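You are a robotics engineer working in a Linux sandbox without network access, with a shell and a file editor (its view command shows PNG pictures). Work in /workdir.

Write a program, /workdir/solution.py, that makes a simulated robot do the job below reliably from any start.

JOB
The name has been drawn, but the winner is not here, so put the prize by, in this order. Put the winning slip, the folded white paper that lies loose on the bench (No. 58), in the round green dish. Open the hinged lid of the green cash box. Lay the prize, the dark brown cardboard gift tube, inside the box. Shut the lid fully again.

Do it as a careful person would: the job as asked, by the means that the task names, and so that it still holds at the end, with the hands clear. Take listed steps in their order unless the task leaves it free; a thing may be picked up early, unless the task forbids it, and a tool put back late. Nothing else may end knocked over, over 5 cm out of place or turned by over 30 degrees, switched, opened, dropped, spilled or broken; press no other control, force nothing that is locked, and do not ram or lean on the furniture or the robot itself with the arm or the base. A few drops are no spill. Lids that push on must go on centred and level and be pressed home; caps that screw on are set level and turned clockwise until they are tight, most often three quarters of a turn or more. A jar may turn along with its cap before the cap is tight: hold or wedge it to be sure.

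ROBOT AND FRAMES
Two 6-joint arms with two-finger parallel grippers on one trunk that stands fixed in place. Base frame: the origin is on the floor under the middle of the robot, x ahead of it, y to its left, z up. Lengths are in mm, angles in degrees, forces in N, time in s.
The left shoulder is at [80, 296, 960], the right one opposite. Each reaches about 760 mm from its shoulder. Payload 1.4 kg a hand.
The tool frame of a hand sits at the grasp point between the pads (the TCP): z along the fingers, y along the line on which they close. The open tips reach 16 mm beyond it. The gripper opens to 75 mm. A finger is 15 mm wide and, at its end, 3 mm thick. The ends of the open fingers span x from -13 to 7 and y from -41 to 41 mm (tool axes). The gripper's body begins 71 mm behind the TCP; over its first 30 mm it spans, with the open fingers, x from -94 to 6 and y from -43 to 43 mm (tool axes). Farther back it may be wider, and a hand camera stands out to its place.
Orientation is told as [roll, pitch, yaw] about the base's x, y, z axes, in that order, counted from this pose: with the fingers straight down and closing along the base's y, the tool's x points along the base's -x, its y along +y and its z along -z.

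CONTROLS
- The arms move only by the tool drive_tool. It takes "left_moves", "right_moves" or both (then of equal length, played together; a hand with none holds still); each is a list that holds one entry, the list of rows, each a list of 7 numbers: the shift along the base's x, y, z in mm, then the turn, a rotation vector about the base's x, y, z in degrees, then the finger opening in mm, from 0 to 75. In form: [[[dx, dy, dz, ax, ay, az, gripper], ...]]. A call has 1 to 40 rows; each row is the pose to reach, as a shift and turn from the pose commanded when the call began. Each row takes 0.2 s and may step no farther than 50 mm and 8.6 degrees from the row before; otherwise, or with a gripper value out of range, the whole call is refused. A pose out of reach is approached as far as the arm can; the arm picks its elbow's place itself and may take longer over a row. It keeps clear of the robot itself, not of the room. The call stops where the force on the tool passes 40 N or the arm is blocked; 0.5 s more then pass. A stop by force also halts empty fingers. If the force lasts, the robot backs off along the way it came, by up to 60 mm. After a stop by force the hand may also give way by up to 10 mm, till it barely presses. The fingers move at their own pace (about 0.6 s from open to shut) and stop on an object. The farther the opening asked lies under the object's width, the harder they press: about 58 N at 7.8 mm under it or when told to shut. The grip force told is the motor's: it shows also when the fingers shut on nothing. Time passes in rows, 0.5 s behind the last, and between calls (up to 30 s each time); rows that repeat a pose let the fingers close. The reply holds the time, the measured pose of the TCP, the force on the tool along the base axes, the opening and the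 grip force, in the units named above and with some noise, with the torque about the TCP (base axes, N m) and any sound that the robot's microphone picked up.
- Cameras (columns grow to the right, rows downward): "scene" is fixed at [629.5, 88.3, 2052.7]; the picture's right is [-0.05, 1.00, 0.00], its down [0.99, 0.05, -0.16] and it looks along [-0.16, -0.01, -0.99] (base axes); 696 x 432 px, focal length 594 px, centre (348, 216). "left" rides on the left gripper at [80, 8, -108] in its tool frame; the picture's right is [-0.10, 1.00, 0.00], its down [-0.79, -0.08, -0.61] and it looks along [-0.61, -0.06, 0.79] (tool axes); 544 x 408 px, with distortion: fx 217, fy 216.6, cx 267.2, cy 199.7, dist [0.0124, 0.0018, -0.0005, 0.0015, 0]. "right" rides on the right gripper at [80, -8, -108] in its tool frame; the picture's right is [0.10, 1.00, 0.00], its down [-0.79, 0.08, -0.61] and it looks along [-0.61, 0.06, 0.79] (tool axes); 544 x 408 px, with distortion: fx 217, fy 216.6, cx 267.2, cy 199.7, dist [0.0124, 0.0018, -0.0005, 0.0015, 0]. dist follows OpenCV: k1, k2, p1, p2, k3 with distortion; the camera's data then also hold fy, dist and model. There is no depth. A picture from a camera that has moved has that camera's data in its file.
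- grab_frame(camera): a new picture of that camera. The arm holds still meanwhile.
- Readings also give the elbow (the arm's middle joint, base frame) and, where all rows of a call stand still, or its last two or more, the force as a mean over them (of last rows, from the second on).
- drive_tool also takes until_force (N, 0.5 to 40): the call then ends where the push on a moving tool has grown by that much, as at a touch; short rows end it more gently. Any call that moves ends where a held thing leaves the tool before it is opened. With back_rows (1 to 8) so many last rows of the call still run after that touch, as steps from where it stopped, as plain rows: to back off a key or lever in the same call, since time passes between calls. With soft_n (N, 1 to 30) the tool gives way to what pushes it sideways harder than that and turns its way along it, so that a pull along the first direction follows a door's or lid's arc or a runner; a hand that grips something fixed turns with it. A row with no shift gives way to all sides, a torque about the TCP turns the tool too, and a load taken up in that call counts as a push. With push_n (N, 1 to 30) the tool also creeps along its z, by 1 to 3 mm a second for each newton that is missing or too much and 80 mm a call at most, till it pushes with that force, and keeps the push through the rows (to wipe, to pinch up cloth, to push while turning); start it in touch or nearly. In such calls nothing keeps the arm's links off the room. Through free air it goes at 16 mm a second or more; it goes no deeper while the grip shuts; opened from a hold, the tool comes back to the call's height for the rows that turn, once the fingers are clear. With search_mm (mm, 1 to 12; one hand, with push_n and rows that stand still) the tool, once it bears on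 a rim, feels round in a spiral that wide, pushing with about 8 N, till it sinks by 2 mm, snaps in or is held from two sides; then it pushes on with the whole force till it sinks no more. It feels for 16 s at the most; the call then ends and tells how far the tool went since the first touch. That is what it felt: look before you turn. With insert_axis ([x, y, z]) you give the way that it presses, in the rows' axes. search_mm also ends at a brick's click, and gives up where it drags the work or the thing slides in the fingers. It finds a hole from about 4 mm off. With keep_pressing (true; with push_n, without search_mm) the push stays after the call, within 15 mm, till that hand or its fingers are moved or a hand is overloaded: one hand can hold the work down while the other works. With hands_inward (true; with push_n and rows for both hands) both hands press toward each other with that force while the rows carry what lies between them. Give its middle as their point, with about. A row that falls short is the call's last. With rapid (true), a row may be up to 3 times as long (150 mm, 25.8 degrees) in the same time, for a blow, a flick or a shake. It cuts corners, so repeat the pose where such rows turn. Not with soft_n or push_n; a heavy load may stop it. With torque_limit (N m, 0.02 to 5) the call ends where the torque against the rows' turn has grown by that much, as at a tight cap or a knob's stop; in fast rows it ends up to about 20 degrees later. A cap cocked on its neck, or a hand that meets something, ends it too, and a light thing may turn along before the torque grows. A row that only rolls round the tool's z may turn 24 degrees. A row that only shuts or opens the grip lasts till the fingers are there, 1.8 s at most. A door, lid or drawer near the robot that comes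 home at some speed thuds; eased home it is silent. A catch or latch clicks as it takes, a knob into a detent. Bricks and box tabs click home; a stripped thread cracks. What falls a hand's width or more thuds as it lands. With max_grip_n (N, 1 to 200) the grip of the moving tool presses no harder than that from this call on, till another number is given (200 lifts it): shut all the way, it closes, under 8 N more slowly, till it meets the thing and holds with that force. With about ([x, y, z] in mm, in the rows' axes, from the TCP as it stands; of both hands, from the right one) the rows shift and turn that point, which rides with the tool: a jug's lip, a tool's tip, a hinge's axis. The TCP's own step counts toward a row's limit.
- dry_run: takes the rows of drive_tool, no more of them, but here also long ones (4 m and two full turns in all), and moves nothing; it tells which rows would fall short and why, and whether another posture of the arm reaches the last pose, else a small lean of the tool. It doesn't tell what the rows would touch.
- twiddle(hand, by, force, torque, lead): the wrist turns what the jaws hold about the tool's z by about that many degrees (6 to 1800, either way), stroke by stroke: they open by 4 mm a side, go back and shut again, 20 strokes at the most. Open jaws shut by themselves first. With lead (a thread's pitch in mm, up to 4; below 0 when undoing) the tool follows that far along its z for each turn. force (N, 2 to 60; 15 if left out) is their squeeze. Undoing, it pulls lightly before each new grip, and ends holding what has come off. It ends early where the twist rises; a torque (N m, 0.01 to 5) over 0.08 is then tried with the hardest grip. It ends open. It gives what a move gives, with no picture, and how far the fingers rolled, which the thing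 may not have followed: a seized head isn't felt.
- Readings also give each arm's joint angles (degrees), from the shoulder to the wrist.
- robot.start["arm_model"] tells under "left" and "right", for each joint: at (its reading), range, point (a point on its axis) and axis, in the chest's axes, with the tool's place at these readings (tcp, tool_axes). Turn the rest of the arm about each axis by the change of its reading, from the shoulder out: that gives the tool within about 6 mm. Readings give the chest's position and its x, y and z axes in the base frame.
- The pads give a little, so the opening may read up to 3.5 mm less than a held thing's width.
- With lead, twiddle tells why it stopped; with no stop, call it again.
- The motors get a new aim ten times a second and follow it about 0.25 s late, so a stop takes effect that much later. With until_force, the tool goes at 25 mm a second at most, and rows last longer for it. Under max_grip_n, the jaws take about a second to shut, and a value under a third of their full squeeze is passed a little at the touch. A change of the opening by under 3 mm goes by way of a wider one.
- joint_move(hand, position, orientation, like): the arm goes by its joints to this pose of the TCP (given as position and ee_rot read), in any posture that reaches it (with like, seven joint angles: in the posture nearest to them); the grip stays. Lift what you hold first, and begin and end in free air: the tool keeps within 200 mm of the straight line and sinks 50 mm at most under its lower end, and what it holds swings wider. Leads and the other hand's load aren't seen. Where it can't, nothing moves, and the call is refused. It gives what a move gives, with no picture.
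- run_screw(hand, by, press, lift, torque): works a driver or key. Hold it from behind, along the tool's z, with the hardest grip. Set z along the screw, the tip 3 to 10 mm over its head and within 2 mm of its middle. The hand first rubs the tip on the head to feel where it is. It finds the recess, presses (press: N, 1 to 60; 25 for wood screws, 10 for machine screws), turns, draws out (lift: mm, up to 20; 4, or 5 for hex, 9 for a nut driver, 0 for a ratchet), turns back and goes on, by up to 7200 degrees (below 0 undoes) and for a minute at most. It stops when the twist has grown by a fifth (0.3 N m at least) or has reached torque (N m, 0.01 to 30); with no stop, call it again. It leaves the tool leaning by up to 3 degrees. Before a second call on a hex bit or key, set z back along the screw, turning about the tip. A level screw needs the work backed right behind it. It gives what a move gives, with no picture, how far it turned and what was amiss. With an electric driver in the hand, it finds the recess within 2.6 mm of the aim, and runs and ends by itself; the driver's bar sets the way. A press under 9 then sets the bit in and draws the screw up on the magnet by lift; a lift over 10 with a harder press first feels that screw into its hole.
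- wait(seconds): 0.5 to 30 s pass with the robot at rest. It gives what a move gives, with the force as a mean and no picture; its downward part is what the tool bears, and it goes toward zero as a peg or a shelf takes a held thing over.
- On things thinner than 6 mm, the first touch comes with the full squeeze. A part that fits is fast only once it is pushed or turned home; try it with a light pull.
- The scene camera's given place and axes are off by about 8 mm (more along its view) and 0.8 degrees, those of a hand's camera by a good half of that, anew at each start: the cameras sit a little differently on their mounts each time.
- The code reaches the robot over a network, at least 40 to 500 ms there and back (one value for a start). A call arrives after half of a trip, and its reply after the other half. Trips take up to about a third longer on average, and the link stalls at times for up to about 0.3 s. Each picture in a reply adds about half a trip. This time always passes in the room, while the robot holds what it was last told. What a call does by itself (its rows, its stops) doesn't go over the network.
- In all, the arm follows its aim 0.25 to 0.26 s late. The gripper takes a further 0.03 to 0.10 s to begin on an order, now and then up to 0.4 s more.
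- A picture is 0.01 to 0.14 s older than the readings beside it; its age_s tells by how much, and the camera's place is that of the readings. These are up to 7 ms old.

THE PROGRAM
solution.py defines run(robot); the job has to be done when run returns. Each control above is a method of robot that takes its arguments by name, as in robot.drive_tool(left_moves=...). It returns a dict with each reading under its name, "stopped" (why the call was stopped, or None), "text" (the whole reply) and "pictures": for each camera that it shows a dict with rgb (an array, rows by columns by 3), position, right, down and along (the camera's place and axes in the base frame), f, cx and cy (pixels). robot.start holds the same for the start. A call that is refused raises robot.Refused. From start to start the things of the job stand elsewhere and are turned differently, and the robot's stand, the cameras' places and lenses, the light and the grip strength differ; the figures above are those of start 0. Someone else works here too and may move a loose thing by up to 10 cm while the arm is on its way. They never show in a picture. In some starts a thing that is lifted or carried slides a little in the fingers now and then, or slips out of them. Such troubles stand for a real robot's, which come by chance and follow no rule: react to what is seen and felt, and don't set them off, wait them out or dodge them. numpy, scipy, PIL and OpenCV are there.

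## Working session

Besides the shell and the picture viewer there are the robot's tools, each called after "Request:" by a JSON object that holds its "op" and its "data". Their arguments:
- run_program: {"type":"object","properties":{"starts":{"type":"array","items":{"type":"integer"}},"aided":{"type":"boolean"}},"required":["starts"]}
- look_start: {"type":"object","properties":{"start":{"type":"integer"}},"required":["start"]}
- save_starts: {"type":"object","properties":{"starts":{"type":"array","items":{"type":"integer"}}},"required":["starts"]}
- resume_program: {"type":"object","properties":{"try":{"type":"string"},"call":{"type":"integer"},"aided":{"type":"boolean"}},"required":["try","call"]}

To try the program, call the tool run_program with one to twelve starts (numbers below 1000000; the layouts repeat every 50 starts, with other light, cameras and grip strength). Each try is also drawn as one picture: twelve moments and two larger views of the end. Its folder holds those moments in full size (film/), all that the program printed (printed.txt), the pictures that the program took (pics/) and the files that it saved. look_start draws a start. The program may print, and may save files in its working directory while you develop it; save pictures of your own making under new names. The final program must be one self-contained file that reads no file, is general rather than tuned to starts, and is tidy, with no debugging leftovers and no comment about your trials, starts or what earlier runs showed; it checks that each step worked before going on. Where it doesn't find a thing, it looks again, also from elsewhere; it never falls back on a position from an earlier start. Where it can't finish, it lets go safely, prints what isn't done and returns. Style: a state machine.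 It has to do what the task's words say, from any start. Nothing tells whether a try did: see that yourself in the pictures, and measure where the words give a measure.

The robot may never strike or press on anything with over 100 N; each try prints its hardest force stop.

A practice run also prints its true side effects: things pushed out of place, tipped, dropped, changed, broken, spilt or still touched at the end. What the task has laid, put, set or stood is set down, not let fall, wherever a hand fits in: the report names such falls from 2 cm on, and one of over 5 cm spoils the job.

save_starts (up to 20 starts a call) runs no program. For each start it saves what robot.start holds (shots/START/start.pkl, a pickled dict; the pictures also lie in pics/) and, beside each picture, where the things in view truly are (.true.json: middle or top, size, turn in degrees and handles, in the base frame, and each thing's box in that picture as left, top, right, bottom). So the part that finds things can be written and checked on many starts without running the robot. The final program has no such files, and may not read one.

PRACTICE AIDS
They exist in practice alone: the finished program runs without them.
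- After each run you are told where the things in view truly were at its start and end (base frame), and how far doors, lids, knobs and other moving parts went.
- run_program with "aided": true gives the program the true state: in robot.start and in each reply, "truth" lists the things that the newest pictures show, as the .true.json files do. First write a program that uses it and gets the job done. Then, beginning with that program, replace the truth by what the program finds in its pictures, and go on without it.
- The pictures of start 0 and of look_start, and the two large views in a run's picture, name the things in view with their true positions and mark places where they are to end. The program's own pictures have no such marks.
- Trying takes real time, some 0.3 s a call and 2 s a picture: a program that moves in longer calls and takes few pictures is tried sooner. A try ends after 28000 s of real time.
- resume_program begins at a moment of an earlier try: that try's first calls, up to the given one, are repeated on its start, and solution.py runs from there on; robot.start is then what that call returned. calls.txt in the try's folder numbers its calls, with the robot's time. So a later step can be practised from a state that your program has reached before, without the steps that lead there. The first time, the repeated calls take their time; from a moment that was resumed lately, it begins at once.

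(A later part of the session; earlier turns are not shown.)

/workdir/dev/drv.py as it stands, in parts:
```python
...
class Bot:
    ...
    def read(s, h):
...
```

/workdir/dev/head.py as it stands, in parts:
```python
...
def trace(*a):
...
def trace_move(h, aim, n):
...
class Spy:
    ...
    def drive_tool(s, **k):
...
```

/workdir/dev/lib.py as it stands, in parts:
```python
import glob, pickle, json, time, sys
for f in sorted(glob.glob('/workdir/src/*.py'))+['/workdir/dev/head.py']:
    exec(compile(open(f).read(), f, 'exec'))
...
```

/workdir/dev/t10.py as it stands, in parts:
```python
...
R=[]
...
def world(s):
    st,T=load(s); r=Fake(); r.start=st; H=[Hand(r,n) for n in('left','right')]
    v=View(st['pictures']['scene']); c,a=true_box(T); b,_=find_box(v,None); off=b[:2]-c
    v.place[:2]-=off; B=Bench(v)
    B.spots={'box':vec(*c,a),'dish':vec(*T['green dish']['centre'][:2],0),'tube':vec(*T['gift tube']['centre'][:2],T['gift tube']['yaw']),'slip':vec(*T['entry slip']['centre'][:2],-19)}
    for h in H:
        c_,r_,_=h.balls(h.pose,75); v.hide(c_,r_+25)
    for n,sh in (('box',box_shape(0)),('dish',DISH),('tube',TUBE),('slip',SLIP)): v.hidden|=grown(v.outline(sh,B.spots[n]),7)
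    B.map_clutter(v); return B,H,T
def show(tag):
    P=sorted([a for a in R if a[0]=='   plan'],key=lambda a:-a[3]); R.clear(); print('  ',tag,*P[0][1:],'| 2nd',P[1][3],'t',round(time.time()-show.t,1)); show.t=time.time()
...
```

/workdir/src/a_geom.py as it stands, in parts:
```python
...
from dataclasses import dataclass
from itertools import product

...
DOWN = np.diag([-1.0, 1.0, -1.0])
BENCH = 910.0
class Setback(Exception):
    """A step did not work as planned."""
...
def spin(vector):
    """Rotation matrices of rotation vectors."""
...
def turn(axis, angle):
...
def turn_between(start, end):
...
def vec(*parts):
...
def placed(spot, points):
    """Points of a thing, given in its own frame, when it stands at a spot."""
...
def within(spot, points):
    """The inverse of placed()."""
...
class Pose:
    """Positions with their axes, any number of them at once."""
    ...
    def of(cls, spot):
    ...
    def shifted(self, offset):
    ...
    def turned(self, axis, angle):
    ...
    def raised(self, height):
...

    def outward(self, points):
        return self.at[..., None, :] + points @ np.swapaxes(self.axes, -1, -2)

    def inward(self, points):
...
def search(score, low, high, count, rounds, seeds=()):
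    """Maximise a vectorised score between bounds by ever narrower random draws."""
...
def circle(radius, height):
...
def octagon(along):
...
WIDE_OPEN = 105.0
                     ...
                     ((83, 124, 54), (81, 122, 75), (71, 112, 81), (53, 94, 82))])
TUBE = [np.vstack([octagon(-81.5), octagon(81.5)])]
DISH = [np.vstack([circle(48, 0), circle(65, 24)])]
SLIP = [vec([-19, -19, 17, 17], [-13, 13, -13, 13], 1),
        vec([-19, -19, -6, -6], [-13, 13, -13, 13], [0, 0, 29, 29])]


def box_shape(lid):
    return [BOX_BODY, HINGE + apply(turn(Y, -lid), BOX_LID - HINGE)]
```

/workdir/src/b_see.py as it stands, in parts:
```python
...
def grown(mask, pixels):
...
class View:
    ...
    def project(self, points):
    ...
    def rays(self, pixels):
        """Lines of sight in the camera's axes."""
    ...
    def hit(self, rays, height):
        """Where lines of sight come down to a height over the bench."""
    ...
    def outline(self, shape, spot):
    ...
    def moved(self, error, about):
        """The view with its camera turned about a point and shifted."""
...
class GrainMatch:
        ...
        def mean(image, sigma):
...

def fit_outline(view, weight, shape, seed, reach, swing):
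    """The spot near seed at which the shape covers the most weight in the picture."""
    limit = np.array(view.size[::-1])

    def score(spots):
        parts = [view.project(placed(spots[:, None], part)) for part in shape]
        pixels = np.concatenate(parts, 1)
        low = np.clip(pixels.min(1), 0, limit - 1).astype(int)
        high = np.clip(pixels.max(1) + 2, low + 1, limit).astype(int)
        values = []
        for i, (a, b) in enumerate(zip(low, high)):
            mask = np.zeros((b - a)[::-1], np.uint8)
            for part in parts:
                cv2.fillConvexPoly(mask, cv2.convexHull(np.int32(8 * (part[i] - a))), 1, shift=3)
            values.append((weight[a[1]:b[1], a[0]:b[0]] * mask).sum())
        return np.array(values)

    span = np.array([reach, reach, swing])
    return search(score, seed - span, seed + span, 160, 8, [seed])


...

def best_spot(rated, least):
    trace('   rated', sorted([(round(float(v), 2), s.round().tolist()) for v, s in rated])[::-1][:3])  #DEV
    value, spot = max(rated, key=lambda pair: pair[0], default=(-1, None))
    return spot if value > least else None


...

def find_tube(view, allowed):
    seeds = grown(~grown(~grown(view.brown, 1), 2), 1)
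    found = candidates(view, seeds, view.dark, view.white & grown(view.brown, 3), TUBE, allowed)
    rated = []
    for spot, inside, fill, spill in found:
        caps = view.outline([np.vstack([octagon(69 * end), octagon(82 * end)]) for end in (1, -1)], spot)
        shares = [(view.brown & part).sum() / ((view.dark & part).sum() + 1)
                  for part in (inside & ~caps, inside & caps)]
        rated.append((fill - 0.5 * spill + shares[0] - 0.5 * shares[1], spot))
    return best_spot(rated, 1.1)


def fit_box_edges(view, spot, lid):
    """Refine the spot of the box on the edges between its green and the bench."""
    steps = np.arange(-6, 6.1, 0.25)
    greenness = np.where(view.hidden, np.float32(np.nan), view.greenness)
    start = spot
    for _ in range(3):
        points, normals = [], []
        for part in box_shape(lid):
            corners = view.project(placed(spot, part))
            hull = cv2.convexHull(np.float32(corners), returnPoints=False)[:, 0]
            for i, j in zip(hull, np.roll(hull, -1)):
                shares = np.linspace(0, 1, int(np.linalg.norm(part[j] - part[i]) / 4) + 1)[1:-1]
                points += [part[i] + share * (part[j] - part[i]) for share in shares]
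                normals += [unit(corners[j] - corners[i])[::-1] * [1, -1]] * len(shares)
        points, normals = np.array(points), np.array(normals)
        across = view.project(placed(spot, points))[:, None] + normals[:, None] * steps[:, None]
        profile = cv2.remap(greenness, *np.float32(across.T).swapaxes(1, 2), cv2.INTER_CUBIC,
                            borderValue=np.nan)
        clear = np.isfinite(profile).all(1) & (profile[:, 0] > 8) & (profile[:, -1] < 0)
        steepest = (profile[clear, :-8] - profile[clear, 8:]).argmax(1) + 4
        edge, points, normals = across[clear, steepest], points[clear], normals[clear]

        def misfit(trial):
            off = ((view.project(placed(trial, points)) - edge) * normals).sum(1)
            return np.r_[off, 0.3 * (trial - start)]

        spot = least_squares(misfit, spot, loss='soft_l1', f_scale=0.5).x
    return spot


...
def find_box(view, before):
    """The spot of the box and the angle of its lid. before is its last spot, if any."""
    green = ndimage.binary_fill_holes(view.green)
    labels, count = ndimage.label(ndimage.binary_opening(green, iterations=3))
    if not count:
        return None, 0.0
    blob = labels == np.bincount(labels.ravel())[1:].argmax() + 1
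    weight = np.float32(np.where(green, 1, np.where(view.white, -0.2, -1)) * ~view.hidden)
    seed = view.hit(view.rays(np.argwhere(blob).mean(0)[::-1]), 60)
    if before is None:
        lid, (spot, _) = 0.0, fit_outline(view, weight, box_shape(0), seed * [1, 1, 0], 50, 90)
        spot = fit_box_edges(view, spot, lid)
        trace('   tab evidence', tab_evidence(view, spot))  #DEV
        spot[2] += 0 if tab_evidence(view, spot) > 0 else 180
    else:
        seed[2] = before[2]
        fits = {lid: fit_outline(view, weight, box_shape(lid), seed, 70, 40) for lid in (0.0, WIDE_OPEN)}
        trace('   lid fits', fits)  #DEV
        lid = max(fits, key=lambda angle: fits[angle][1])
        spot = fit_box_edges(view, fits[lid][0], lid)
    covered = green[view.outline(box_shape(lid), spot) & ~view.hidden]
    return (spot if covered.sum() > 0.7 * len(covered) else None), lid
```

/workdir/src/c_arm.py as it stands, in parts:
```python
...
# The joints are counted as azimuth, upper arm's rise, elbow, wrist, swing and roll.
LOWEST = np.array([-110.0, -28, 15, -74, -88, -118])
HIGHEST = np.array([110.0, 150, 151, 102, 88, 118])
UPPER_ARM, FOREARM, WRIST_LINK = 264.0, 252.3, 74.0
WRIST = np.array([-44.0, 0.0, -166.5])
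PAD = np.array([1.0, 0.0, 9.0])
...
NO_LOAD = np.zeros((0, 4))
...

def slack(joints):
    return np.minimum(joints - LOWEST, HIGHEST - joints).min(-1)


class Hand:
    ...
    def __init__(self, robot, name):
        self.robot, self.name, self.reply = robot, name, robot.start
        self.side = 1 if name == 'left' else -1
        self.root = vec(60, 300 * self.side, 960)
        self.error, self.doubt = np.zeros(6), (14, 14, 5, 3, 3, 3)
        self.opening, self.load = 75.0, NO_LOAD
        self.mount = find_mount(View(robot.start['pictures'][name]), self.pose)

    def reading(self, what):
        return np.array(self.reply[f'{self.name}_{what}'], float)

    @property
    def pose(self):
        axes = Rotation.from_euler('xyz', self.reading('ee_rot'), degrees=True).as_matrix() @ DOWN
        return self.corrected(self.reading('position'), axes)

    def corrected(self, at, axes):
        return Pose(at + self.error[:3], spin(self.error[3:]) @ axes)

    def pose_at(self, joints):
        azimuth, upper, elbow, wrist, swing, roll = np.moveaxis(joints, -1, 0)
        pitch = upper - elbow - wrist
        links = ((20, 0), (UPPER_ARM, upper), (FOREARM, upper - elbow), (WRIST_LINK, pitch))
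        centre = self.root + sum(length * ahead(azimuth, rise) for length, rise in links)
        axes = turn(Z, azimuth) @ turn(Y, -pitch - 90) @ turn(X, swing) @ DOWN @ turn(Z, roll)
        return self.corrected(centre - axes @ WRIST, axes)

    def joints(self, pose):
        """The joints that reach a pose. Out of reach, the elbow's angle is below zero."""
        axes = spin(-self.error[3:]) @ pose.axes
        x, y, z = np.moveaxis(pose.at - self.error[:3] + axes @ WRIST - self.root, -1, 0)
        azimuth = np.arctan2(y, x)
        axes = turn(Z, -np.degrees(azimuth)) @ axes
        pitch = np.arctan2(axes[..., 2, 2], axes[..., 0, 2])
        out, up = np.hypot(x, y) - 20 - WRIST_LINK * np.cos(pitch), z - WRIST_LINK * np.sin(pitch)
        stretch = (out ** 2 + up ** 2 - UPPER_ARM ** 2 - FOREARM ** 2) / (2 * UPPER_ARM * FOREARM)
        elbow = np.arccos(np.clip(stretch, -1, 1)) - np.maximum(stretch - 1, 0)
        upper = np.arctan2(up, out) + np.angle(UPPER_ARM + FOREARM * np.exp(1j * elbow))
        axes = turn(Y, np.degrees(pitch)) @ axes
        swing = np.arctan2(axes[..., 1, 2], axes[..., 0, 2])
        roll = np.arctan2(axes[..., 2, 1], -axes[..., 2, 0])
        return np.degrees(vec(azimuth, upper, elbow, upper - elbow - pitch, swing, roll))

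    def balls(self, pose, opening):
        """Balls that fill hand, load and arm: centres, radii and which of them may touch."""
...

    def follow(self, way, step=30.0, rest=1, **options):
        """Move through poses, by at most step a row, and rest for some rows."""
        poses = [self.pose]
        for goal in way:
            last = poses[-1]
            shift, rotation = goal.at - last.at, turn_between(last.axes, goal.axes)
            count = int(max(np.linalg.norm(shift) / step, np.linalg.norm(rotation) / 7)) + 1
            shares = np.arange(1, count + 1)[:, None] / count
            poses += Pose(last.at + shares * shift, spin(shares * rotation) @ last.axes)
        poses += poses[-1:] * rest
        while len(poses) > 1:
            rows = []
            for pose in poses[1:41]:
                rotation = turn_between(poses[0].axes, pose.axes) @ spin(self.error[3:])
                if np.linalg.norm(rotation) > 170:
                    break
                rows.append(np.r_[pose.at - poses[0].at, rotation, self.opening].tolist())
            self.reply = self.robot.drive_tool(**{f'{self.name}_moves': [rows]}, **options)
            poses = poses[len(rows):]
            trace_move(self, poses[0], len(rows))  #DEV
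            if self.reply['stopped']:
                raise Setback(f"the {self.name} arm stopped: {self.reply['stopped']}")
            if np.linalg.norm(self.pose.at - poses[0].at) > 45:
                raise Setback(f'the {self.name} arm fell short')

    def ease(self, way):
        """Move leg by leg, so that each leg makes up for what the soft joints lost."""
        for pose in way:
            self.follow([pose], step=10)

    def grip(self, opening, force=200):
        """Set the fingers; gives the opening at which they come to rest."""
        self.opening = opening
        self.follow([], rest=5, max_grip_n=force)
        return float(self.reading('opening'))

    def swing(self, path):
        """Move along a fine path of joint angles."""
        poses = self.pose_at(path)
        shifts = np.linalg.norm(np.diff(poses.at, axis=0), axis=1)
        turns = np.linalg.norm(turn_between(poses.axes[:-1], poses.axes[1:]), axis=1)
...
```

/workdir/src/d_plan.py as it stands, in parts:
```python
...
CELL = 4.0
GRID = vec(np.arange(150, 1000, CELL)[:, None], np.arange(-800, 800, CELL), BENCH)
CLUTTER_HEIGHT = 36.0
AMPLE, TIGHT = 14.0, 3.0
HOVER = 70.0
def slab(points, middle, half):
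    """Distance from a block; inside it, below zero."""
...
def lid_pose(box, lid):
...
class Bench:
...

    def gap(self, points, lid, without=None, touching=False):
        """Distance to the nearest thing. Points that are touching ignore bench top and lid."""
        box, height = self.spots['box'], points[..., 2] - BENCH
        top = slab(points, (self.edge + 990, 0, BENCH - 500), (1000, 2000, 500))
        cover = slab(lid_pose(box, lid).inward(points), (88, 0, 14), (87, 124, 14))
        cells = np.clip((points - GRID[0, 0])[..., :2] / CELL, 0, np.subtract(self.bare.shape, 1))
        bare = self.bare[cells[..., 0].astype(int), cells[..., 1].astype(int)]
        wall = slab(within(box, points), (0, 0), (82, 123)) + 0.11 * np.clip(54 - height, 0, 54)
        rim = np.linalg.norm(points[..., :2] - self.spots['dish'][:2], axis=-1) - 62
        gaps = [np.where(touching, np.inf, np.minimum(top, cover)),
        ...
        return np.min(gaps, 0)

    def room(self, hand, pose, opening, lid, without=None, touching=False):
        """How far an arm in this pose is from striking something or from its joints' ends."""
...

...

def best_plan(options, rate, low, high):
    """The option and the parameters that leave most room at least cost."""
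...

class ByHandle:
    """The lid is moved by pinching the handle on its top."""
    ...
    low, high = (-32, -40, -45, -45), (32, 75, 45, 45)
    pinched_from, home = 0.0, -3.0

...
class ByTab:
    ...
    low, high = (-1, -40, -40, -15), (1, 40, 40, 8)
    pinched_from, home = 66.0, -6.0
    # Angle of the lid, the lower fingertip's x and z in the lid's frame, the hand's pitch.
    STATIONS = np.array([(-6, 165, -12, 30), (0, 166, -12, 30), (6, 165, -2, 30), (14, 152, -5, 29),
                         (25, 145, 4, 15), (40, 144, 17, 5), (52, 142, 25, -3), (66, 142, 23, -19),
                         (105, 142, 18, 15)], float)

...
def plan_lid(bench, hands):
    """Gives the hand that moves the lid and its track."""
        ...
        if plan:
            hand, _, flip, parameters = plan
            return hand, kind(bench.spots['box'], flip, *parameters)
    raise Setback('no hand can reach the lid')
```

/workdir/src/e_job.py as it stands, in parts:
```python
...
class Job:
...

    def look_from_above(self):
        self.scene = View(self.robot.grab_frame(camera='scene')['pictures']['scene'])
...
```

View /workdir/dev/m1.png

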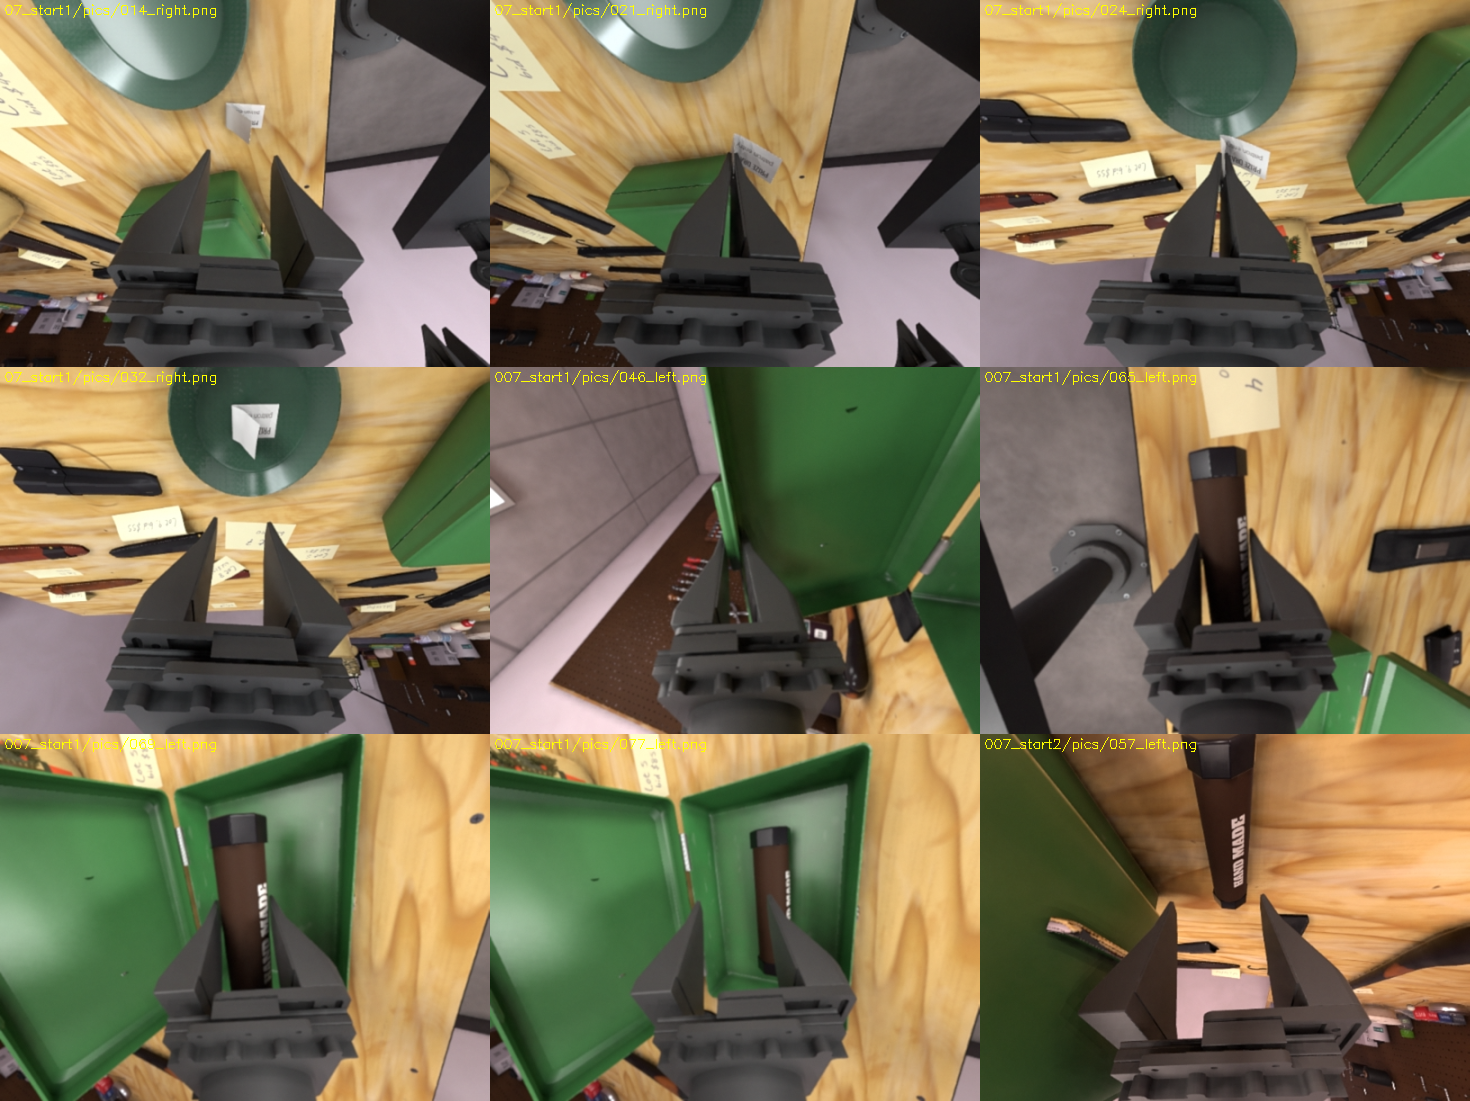

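```bash
cd /workdir && python - <<'EOF'
def sub(path, a, b):
    s=open(path).read(); assert a in s, a; open(path,'w').write(s.replace(a,b))
def between(path, a, b, new):
    s=open(path).read(); i=s.index(a); j=s.index(b,i) if b else len(s); open(path,'w').write(s[:i]+new+s[j:])
open('dev/ed.py','w').write('''def sub(path, a, b):
    s=open(path).read(); assert a in s, a; open(path,'w').write(s.replace(a,b))
def between(path, a, b, new):
    s=open(path).read(); i=s.index(a); j=s.index(b,i) if b else len(s); open(path,'w').write(s[:i]+new+s[j:])
A,B,C,D,E=['/workdir/src/'+n+'.py' for n in ('a_geom','b_see','c_arm','d_plan','e_job')]
''')
A,B,C,D,E=['/workdir/src/'+n+'.py' for n in ('a_geom','b_see','c_arm','d_plan','e_job')]
between(A,"TUBE = [","def box_shape",'''TUBE = [np.vstack([octagon(-81.5), octagon(81.5)])]
TUBE_SLEEVE = [np.vstack([octagon(-66), octagon(66)])]
DISH = [np.vstack([circle(48, 0), circle(65, 24)])]
SLIP = [vec([-7, -7, 29, 29], [-13, 13, -13, 13], 1),
        vec([-7, -7, 6, 6], [-13, 13, -13, 13], [0, 0, 29, 29])]


''')
sub(C,"LOWEST = np.array([-110.0, -28, 15, -74, -88, -118])\nHIGHEST = np.array([110.0, 150, 151, 102, 88, 118])","LOWEST = np.array([-110.0, -28, 15, -68, -84, -114])\nHIGHEST = np.array([110.0, 150, 150, 95, 84, 114])")
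sub(C,"        self.mount = find_mount","        self.aim = self.pose\n        self.mount = find_mount")
between(C,"    @property","    def pose_at",'''    @property
    def pose(self):
        axes = Rotation.from_euler('xyz', self.reading('ee_rot'), degrees=True).as_matrix() @ DOWN
        return Pose(self.reading('position'), axes).moved(self.error)

''')
sub(C,"self.corrected(centre - axes @ WRIST, axes)","Pose(centre - axes @ WRIST, axes).moved(self.error)")
sub(C,'''        axes = spin(-self.error[3:]) @ pose.axes
        x, y, z = np.moveaxis(pose.at - self.error[:3] + axes @ WRIST - self.root, -1, 0)
        azimuth = np.arctan2(y, x)
        axes = turn(Z, -np.degrees(azimuth)) @ axes''','''        pose = pose.moved(-self.error)
        x, y, z = np.moveaxis(pose.shifted(WRIST).at - self.root, -1, 0)
        azimuth = np.arctan2(y, x)
        axes = turn(Z, -np.degrees(azimuth)) @ pose.axes''')
sub(A,"    def outward(",'''    def moved(self, change):
        """Shifted and turned along and about the base's axes."""
        return Pose(self.at + change[..., :3], spin(change[..., 3:]) @ self.axes)

    def change_to(self, other):
        return np.concatenate([other.at - self.at, turn_between(self.axes, other.axes)], -1)

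    def outward(''')
between(C,"    def follow","    def look",'''    def follow(self, way, step=30.0, rest=1, **options):
        """Aim at these poses in turn, by at most step a row, and rest for some rows."""
        poses = [self.aim]
        for goal in way:
            change = poses[-1].change_to(goal.moved(-self.error))
            count = int(rows_for(change, step, 7)) + 1
            poses += poses[-1].moved(np.outer(np.arange(1, count + 1) / count, change))
        poses = poses[1:] + poses[-1:] * rest
        while poses:
            changes = [self.aim.change_to(pose) for pose in poses[:40]]
            rows = [[*change.tolist(), float(self.opening)]
                    for change in takewhile(lambda c: np.linalg.norm(c[3:]) < 170, changes)]
            self.reply = self.robot.drive_tool(**{f'{self.name}_moves': [rows]}, **options)
            self.aim, poses = poses[len(rows) - 1], poses[len(rows):]
            self.heard_click |= 'click' in self.reply['text']
            trace_move(self, self.aim.moved(self.error), len(rows))  #DEV
            if self.reply['stopped'] or np.linalg.norm(self.reading('position') - self.aim.at) > 40:
                self.aim = self.pose.moved(-self.error)
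                raise Setback(f"the {self.name} arm stopped short: {self.reply['stopped']}")

    def ease(self, way):
        """Move leg by leg, each making up for what the soft joints lost on the one before."""
        lag = np.zeros(6)
        for pose in way:
            self.follow([pose.moved(lag)], step=10)
            lag = np.clip(self.pose.change_to(self.aim.moved(self.error)), -12, 12)
            trace('      off', pose.change_to(self.pose))  #DEV

    def grip(self, opening, force=200):
        """Set the fingers; gives the opening at which they come to rest."""
        self.opening = opening
        self.follow([], rest=4, max_grip_n=force)
        return float(self.reading('opening'))

    def swing(self, path):
        """Move along a fine path of joint angles."""
        poses = self.pose_at(path)
        rows = np.r_[0, rows_for(poses[:-1].change_to(poses[1:]), 32, 6.3).cumsum()]
        self.follow(poses[np.searchsorted(rows, np.linspace(0, rows[-1], int(rows[-1]) + 2)[1:])], 45)

''')
sub(C,"self.opening, self.load = 75.0, NO_LOAD","self.opening, self.load, self.heard_click = 75.0, NO_LOAD, False")
sub(C,"def slack(",'''def rows_for(change, step, angle):
    return np.maximum(np.linalg.norm(change[..., :3], axis=-1) / step,
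                      np.linalg.norm(change[..., 3:], axis=-1) / angle)


def slack(''')

between(B,"def fit_outline","def best_spot",'''def fit_outline(view, layers, seed, reach, swing):
    """The spot near seed at which shapes cover the most of their weights in the picture."""
    limit = np.array(view.size[::-1])

    def covered(weight, shape, spots):
        parts = [view.project(placed(spots[:, None], part)) for part in shape]
        pixels = np.concatenate(parts, 1)
        low = np.clip(pixels.min(1), 0, limit - 1).astype(int)
        high = np.clip(pixels.max(1) + 2, low + 1, limit).astype(int)
        sums = []
        for i, (a, b) in enumerate(zip(low, high)):
            mask = np.zeros((b - a)[::-1], np.uint8)
            for part in parts:
                cv2.fillConvexPoly(mask, cv2.convexHull(np.int32(8 * (part[i] - a))), 1, shift=3)
            sums.append((weight[a[1]:b[1], a[0]:b[0]] * mask).sum())
        return np.array(sums)

    span = np.array([reach, reach, swing])
    return search(lambda spots: sum(covered(*layer, spots) for layer in layers),
                  seed - span, seed + span, 160, 9, [seed])


def candidates(view, seeds, colour, neutral, shape, allowed, *layers):
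    """Fit the shape to each likely blob of seeds.

    Yields the spot, the pixels that it covers, the share of them that has the thing's
    colour and the share of their surroundings that has it too.
    """
    points = np.vstack(shape)
    known = ~(neutral | view.hidden)
    layers = [(np.float32(np.where(colour, 1, -1) * known), shape), *layers]
    _, _, stats, centres = cv2.connectedComponentsWithStats(np.uint8(seeds & ~view.hidden))
    for area, centre in zip(stats[1:, cv2.CC_STAT_AREA], centres[1:]):
        seed = view.hit(view.rays(centre), points[:, 2].mean()) * [1, 1, 0]
        if area < 20 or not allowed(seed):
            continue
        if not 0.15 < area / (view.outline(shape, seed).sum() + 1) < 3.5:
            continue
        spot, _ = fit_outline(view, layers, seed, 15 + 0.3 * np.ptp(points[:, 0]), 180)
        whole = view.outline(shape, spot)
        inside = whole & known
        if inside.sum() > max(20, 0.35 * whole.sum()):
            margin = 1 + int(np.sqrt(whole.sum()) / 15)
            ring = grown(whole, 2 * margin + 1) & ~grown(whole, margin)
            yield spot, inside, colour[inside].mean(), (colour & known)[ring].mean()


''')
between(B,"def find_tube","def fit_box_edges",'''def find_tube(view, allowed):
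    seeds = grown(~grown(~grown(view.brown, 1), 2), 1)
    lettering = view.white & grown(view.brown, 3)
    sleeve = np.float32(np.where(view.brown, 0.5, -0.5) * (view.dark & ~view.hidden)), TUBE_SLEEVE
    rated = []
    for spot, inside, fill, spill in candidates(view, seeds, view.dark, lettering, TUBE, allowed, sleeve):
        middle = view.outline(TUBE_SLEEVE, spot)
        shares = [(view.brown & part).sum() / ((view.dark & part).sum() + 1)
                  for part in (inside & middle, inside & ~grown(middle, 1))]
        rated.append((fill - 0.5 * spill + shares[0] - 0.5 * shares[1], spot))
    return best_spot(rated, 1.0)


''')
sub(B,"fit_outline(view, weight, box_shape(0), seed","fit_outline(view, [(weight, box_shape(0))], seed")
sub(B,"fit_outline(view, weight, box_shape(lid), seed","fit_outline(view, [(weight, box_shape(lid))], seed")

between(D,"    def gap(","    def room",'''    def opened(self, box):
        """The bench as it would be with the box open at this spot."""
        bench = copy.copy(self)
        bench.spots, bench.lid = {**self.spots, 'box': box}, WIDE_OPEN
        return bench

    def gap(self, points, lid, without=None, touching=False):
        """Distance to the nearest thing. Points that are touching ignore bench top and lid."""
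        height = points[..., 2] - BENCH
        cells = np.clip((points - GRID[0, 0])[..., :2] / CELL, 0, np.subtract(self.bare.shape, 1))
        bare = self.bare[cells[..., 0].astype(int), cells[..., 1].astype(int)]
        touchable = [slab(points, (self.edge + 990, 0, BENCH - 500), (1000, 2000, 500))]
        gaps = [np.hypot(bare, np.maximum(height - CLUTTER_HEIGHT, 0)), slab(points, *TRUNK)]
        for name, spot in self.spots.items():
            if name == without:
                continue
            local = within(spot, points)
            if name == 'box':
                wall = slab(local, (0, 0), (82, 123)) + 0.11 * np.clip(54 - height, 0, 54)
                gaps.append(np.hypot(wall, np.maximum(height - 53, 0)) - 1)
                touchable.append(slab(lid_pose(spot, lid).inward(points), (88, 0, 14), (87, 124, 14)))
            elif name == 'dish':
                rim = np.hypot(local[..., 0], local[..., 1]) - 62
                gaps.append(np.hypot(rim, np.maximum(height - 21, 0)) - 3)
            else:
                gaps.append(slab(local, *BLOCKS[name]))
        return np.minimum(np.min(gaps, 0), np.where(touching, np.inf, np.min(touchable, 0)))

''')
sub(D,"AMPLE, TIGHT = 14.0, 3.0","TRUNK = (0, 0, 700), (120, 370, 320)\nBLOCKS = {'tube': ((0, 0, 20), (82, 20, 20)), 'slip': ((11, 0, 15), (18, 13, 15))}\nAMPLE, FAIR, TIGHT = 14.0, 8.0, 3.0")
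between(D,"def best_plan","class ByHandle",'''def best_plan(options, rate, low, high, least=TIGHT):
    """The option and the parameters that leave most room at least cost, if they leave enough."""
    def score(option, draws):
        room, cost = rate(*option, *draws.T[..., None])
        return np.minimum(room.min(-1), AMPLE) - cost[:, 0]

    plans = []
    for count in (200, 700):
        for option in options:
            parameters, value = search(partial(score, option), low, high, count, 9)
            plans.append((value, option, parameters))
        plans.sort(key=lambda plan: -plan[0])
        options = [option for _, option, _ in plans[:3]]
    for value, option, parameters in plans:
        trace('   plan', [getattr(o, 'name', getattr(o, '__name__', o)) for o in option], parameters, round(value, 1), rate(*option, *parameters)[0].min().round(1))  #DEV
        if rate(*option, *parameters)[0].min() > least:
            return *option, *parameters
    return None


Site = namedtuple('Site', 'spot floor scatter', defaults=(0, 0))
Transfer = namedtuple('Transfer', 'hand grip spots slants')


@dataclass(frozen=True)
class Thing:
    """A loose thing and how it is held."""
    name: str
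    find: Callable
    balls: list
    grip_height: float
    grip_heading: float
    opening: float
    widths: tuple
    leeway: tuple

    def grip_pose(self, spot, lean, along, roll, tilt):
        """The hand that holds it at a spot: leaning and shifted along it, rolled round it."""
        middle = Pose.of(spot).raised(self.grip_height + 1.4 * abs(tilt))
        held = middle.turned(Z, self.grip_heading).turned(Y, -tilt).shifted(vec(along, 0, 0))
        return held.turned(X, roll).turned(Y, 180 - lean).shifted(-PAD)


WINNING_SLIP = Thing('slip', find_slip, balls=[(x, 0, 16, 20) for x in (-13, 13)],
                     grip_height=13, grip_heading=90, opening=44, widths=(-5, 30), leeway=(0, 25, 0))
GIFT_TUBE = Thing('tube', find_tube, balls=[(x, 0, 20, 21) for x in range(-69, 70, 23)],
                  grip_height=16, grip_heading=0, opening=62, widths=(32, 47), leeway=(50, 45, 10))


def plan_transfer(bench, thing, hands, sites, grip=None, least=TIGHT):
    """One grip on a thing that suits all the sites. At a site with scatter it may lie any way."""
    def unpack(flips, parameters):
        for site, flip, i in zip(sites, flips, range(0, 10, 5)):
            x, y, heading, *slant = parameters[i:i + 5]
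            yield site.spot + vec(x, y, heading + flip), slant

    def rate(hand, flips, lean, along, *parameters):
        rooms, cost = [], 0.03 * abs(lean - 15) + 0.08 * abs(along)
        for site, (spot, (roll, tilt)) in zip(sites, unpack(flips, parameters)):
            poses = thing.grip_pose(spot, lean, along, roll, tilt).raised([site.floor, site.floor + HOVER])
            opening = thing.opening - 10 * bool(site.floor)
            room = bench.room(hand, poses, opening, bench.lid, thing.name, touching=True)
            cost = cost + (0.002 if site.floor else 0.005) * roll ** 2 + 0.6 * abs(tilt)
            if site.scatter:
                points = Pose.of(spot).raised(AMPLE + 5).outward(balls[:, :3])
                gap = np.minimum(bench.gap(points, bench.lid, thing.name), points[..., 0] - bench.edge)
                room = np.minimum(room, (gap - balls[:, 3]).min(-1))
                cost = cost + 2 * np.linalg.norm((spot - site.spot)[..., :2], axis=-1) / site.scatter
            rooms.append(room)
        return np.min(rooms, 0), cost

    balls, (along, roll, tilt) = np.array(thing.balls), thing.leeway
    high = np.ravel([(scatter, scatter, 90 * bool(scatter), roll, tilt * bool(floor))
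                     for _, floor, scatter in sites])
    low, high = np.r_[grip or (-55, -along), -high], np.r_[grip or (55, along), high]
    plan = best_plan(product(hands, product((0, 180), repeat=len(sites))), rate, low, high, least)
    return plan and Transfer(plan[0], plan[2:4], *zip(*unpack(plan[1], plan[4:])))


''')
sub(D,"pinched_from, home = 0.0, -3.0","pinched_from, lowest = 0.0, -3.0")
sub(D,"pinched_from, home = 66.0, -6.0","pinched_from, lowest = 66.0, 4.0")
sub(D,"(-6, 165, -12, 30)","(-8, 165, -12, 30)")
sub(D,"(52, 142, 25, -3), (66, 142, 23, -19),\n                         (105, 142, 18, 15)","(52, 141, 25, -3), (66, 139, 23, -21),\n                         (105, 139, 18, 15)")
sub(D,'''            hand, _, flip, parameters = plan
            return hand, kind(bench.spots['box'], flip, *parameters)''','''            return plan[0], kind(bench.spots['box'], *plan[2:])''')
EOF
python - <<'EOF'
import re
s=open('/workdir/dev/t10.py').read()
i=s.index('def show')
s=s[:i]+'''def show(tag,ok=True):
    P=[a for a in R if a[0]=='   plan']; R.clear(); print('  ',tag,*P[-1 if ok else 0][1:],'t',round(time.time()-show.t,1),'' if ok else 'FAIL'); show.t=time.time()
if __name__=='__main__':
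  for s in map(int,sys.argv[1:]):
    B,H,T=world(s); print(s,B.spots['box'],B.spots['tube']); show.t=time.time()
    p=plan_transfer(B,WINNING_SLIP,H,[Site(B.spots['slip']),Site(B.spots['dish'],6,5)]); show('slip',p); del B.spots['slip']
    try: p=plan_lid(B,H)
    except Setback as e: p=None
    show('lid',p)
    for pull in (0,40,80,120):
        O=B.opened(B.spots['box']-pull*X); box=Site(O.spots['box'],4,50)
        p=plan_transfer(O,GIFT_TUBE,H,[Site(B.spots['tube']),box],least=FAIR); show(f'tube pull {pull}',p)
        if p: break
        p=plan_transfer(O,GIFT_TUBE,H,[Site(B.spots['tube'],0,250),box],least=FAIR); show(f'relay pull {pull}',p)
        if p:
            p=plan_transfer(B,GIFT_TUBE,H,[Site(B.spots['tube']),Site(p.spots[0])]); show('first',p); break
'''
s=s.replace("vec(*T['entry slip']['centre'][:2],-19)","vec(*T['entry slip']['centre'][:2],-19)+[-12,4,0]")
open('/workdir/dev/t10.py','w').write(s)
EOF
cd /workdir; export OMP_NUM_THREADS=1; (python dev/t10.py $(seq 0 22) > /tmp/a.txt 2>&1 & python dev/t10.py $(seq 23 49) > /tmp/b.txt 2>&1; wait); cat /tmp/a.txt /tmp/b.txt | sed -E 's/ +/ /g; s/\.( |\])/\1/g' | awk '/^[0-9]/{h=$0;next} {v=$(NF-3); if ($NF=="FAIL"|| v<7.5 || /pull [1-9]|relay|first/) {if(h)print h; h=""; print}}'; tail -4 /tmp/a.txt
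```

```text
Traceback (most recent call last):
  File "/workdir/src/d_plan.py", line 131, in Thing
    find: Callable
          ^^^^^^^^
NameError: name 'Callable' is not defined. Did you mean: 'callable'?awk: cmd. line:1: (FILENAME=- FNR=4) fatal: attempt to access field -2
```

```bash
cd /workdir; sed -i 's/^from itertools import product$/from functools import partial\nfrom itertools import product, takewhile\nfrom typing import Callable/' src/a_geom.py
cat > dev/f.sh <<'EOF'
cat /tmp/a.txt /tmp/b.txt | sed -E 's/ +/ /g; s/\.( |\])/\1/g' | awk '/^[0-9]/{h=$0;next} NF<5{print;next} {v=$(NF-3); if ($NF=="FAIL"|| v<7.5 || /pull [1-9]|relay|first/) {if(h)print h; h=""; print}}'
EOF
export OMP_NUM_THREADS=1; (python dev/t10.py $(seq 0 22) > /tmp/a.txt 2>&1 & python dev/t10.py $(seq 23 49) > /tmp/b.txt 2>&1; wait); sh dev/f.sh; tail -4 /tmp/a.txt
```

```text
0 [587 185 142] [449 440 -30]
 lid ['left', 'ByTab', 90] [ 1 0 0 -8] 6.5 6.5 t 7.7 
1 [ 583 63 -178] [476 335 96]
 lid ['left', 'ByTab', 90] [-1 0 0 -8] 6.5 6.5 t 7.9 
4 [563 103 178] [ 459 343 -100]
 lid ['left', 'ByTab', -90] [-1 -0 -0 -8] 6.5 6.5 t 8.2 
5 [616 159 175] [506 335 176]
 lid ['left', 'ByTab', 90] [ 1 0 -0 -8] 6.5 6.5 t 8.7 
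11 [571 86 159] [453 329 108]
 lid ['left', 'ByTab', 90] [ 1 0 -0 -8] 6.5 6.5 t 8.7 
13 [533 43 -31] [ 457 254 -168]
 tube pull 0 ['right', (180, 180)] [ 53 -50 0 0 0 20 0 8 6 -88 -1 -2] 5.3 14.0 t 1.8 
14 [ 518 228 -177] [413 422 14]
 lid ['left', 'ByTab', 90] [ 1 -0 -11 -8] 4.7 5.2 t 7.4 
16 [559 260 -3] [421 204 96]
 tube pull 0 ['right', (0, 0)] [ 55 -49 0 0 0 5 0 -8 -33 87 -26 1] -14.0 -5.8 t 2.2 FAIL
 relay pull 0 ['left', (180, 180)] [ 17 2 36 -247 -7 21 0 8 7 89 19 0] 7.8 13.4 t 2.0 
 first ['left', (180, 0)] [35 -0 0 0 0 10 0 0 0 0 3 0] 12.8 14.0 t 2.0 
17 [668 212 -5] [ 491 440 -155]
 tube pull 0 ['left', (180, 0)] [ 55 -13 0 0 0 9 0 -2 48 -28 -42 5] -19.9 -8.5 t 2.4 FAIL
 relay pull 0 ['left', (0, 180)] [-44 6 30 102 63 -1 0 5 30 -74 -32 0] -15.7 -9.3 t 2.5 FAIL
 tube pull 40 ['left', (180, 0)] [ 19 3 0 0 0 8 0 -19 14 77 -22 5] -10.4 -4.9 t 2.3 FAIL
 relay pull 40 ['left', (180, 0)] [ 40 -14 29 60 -32 -4 0 -5 43 -54 19 -9] -11.3 -0.9 t 2.5 FAIL
 tube pull 80 ['left', (180, 0)] [ 20 0 0 0 0 3 0 -5 22 75 -18 2] 8.1 10.9 t 2.4 
18 [527 172 -1] [367 238 -93]
 tube pull 0 ['left', (180, 0)] [ 12 -2 0 0 0 -44 0 -5 -0 -89 15 -0] 3.4 13.9 t 2.3 
27 [673 -75 -5] [489 171 21]
 tube pull 0 ['right', (0, 0)] [ 55 -45 0 0 0 8 0 11 -23 74 -21 -3] -3.0 5.5 t 2.3 FAIL
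 relay pull 0 ['right', (0, 0)] [ 55 -10 -114 -244 66 9 0 -9 -43 40 15 -2] -11.5 -3.2 t 2.5 FAIL
 tube pull 40 ['right', (0, 0)] [ 52 -46 0 0 0 -3 0 7 -15 78 -13 -1] 6.0 12.5 t 2.2 
30 [ 494 53 -179] [ 374 345 -129]
 lid ['right', 'ByTab', 90] [ 0 0 7 -8] 6.1 6.5 t 8.0 
37 [569 88 179] [518 358 170]
 lid ['left', 'ByTab', -90] [-0 0 -0 -8] 6.5 6.5 t 7.1 
38 [439 248 -81] [374 445 59]
 tube pull 0 ['left', (0, 0)] [ 14 -20 0 0 0 -35 0 -1 -1 85 -4 0] 6.3 14.0 t 2.1 
41 [540 35 177] [489 257 -50]
 lid ['left', 'ByTab', -90] [-0 -0 -0 -8] 6.5 6.5 t 7.8 
46 [602 158 -12] [542 361 177]
 tube pull 0 ['left', (180, 0)] [ 21 -0 0 0 0 3 0 -14 2 76 -21 -1] -3.7 -1.7 t 2.0 FAIL
 relay pull 0 ['left', (0, 0)] [ 11 6 -33 87 -79 -12 0 -15 5 -90 22 5] -5.6 1.1 t 2.2 FAIL
 tube pull 40 ['left', (180, 180)] [23 -0 0 0 0 1 0 -7 -9 90 20 -3] 9.7 13.2 t 1.9 
49 [588 180 166] [447 443 9]
 lid ['left', 'ByTab', 90] [-0 -0 0 -8] 6.5 6.5 t 7.5 
22 [577. 116.  28.] [457. 409. -18.]
   slip ['right', (0, 0)] [ 17.   0.   0.   0.   0.  -3.   0.   0.   0. -78.   0.   0.] 13.9 14.4 t 2.3 
   lid ['left', 'ByHandle', -90] [ 6. 49.  0. -8.] 12.8 14.5 t 3.8 
   tube pull 0 ['left', (0, 180)] [ 31. -13.   0.   0.   0.   5.   0.   7.   7.  84.  15.  -0.] 11.5 15.4 t 2.1 
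```

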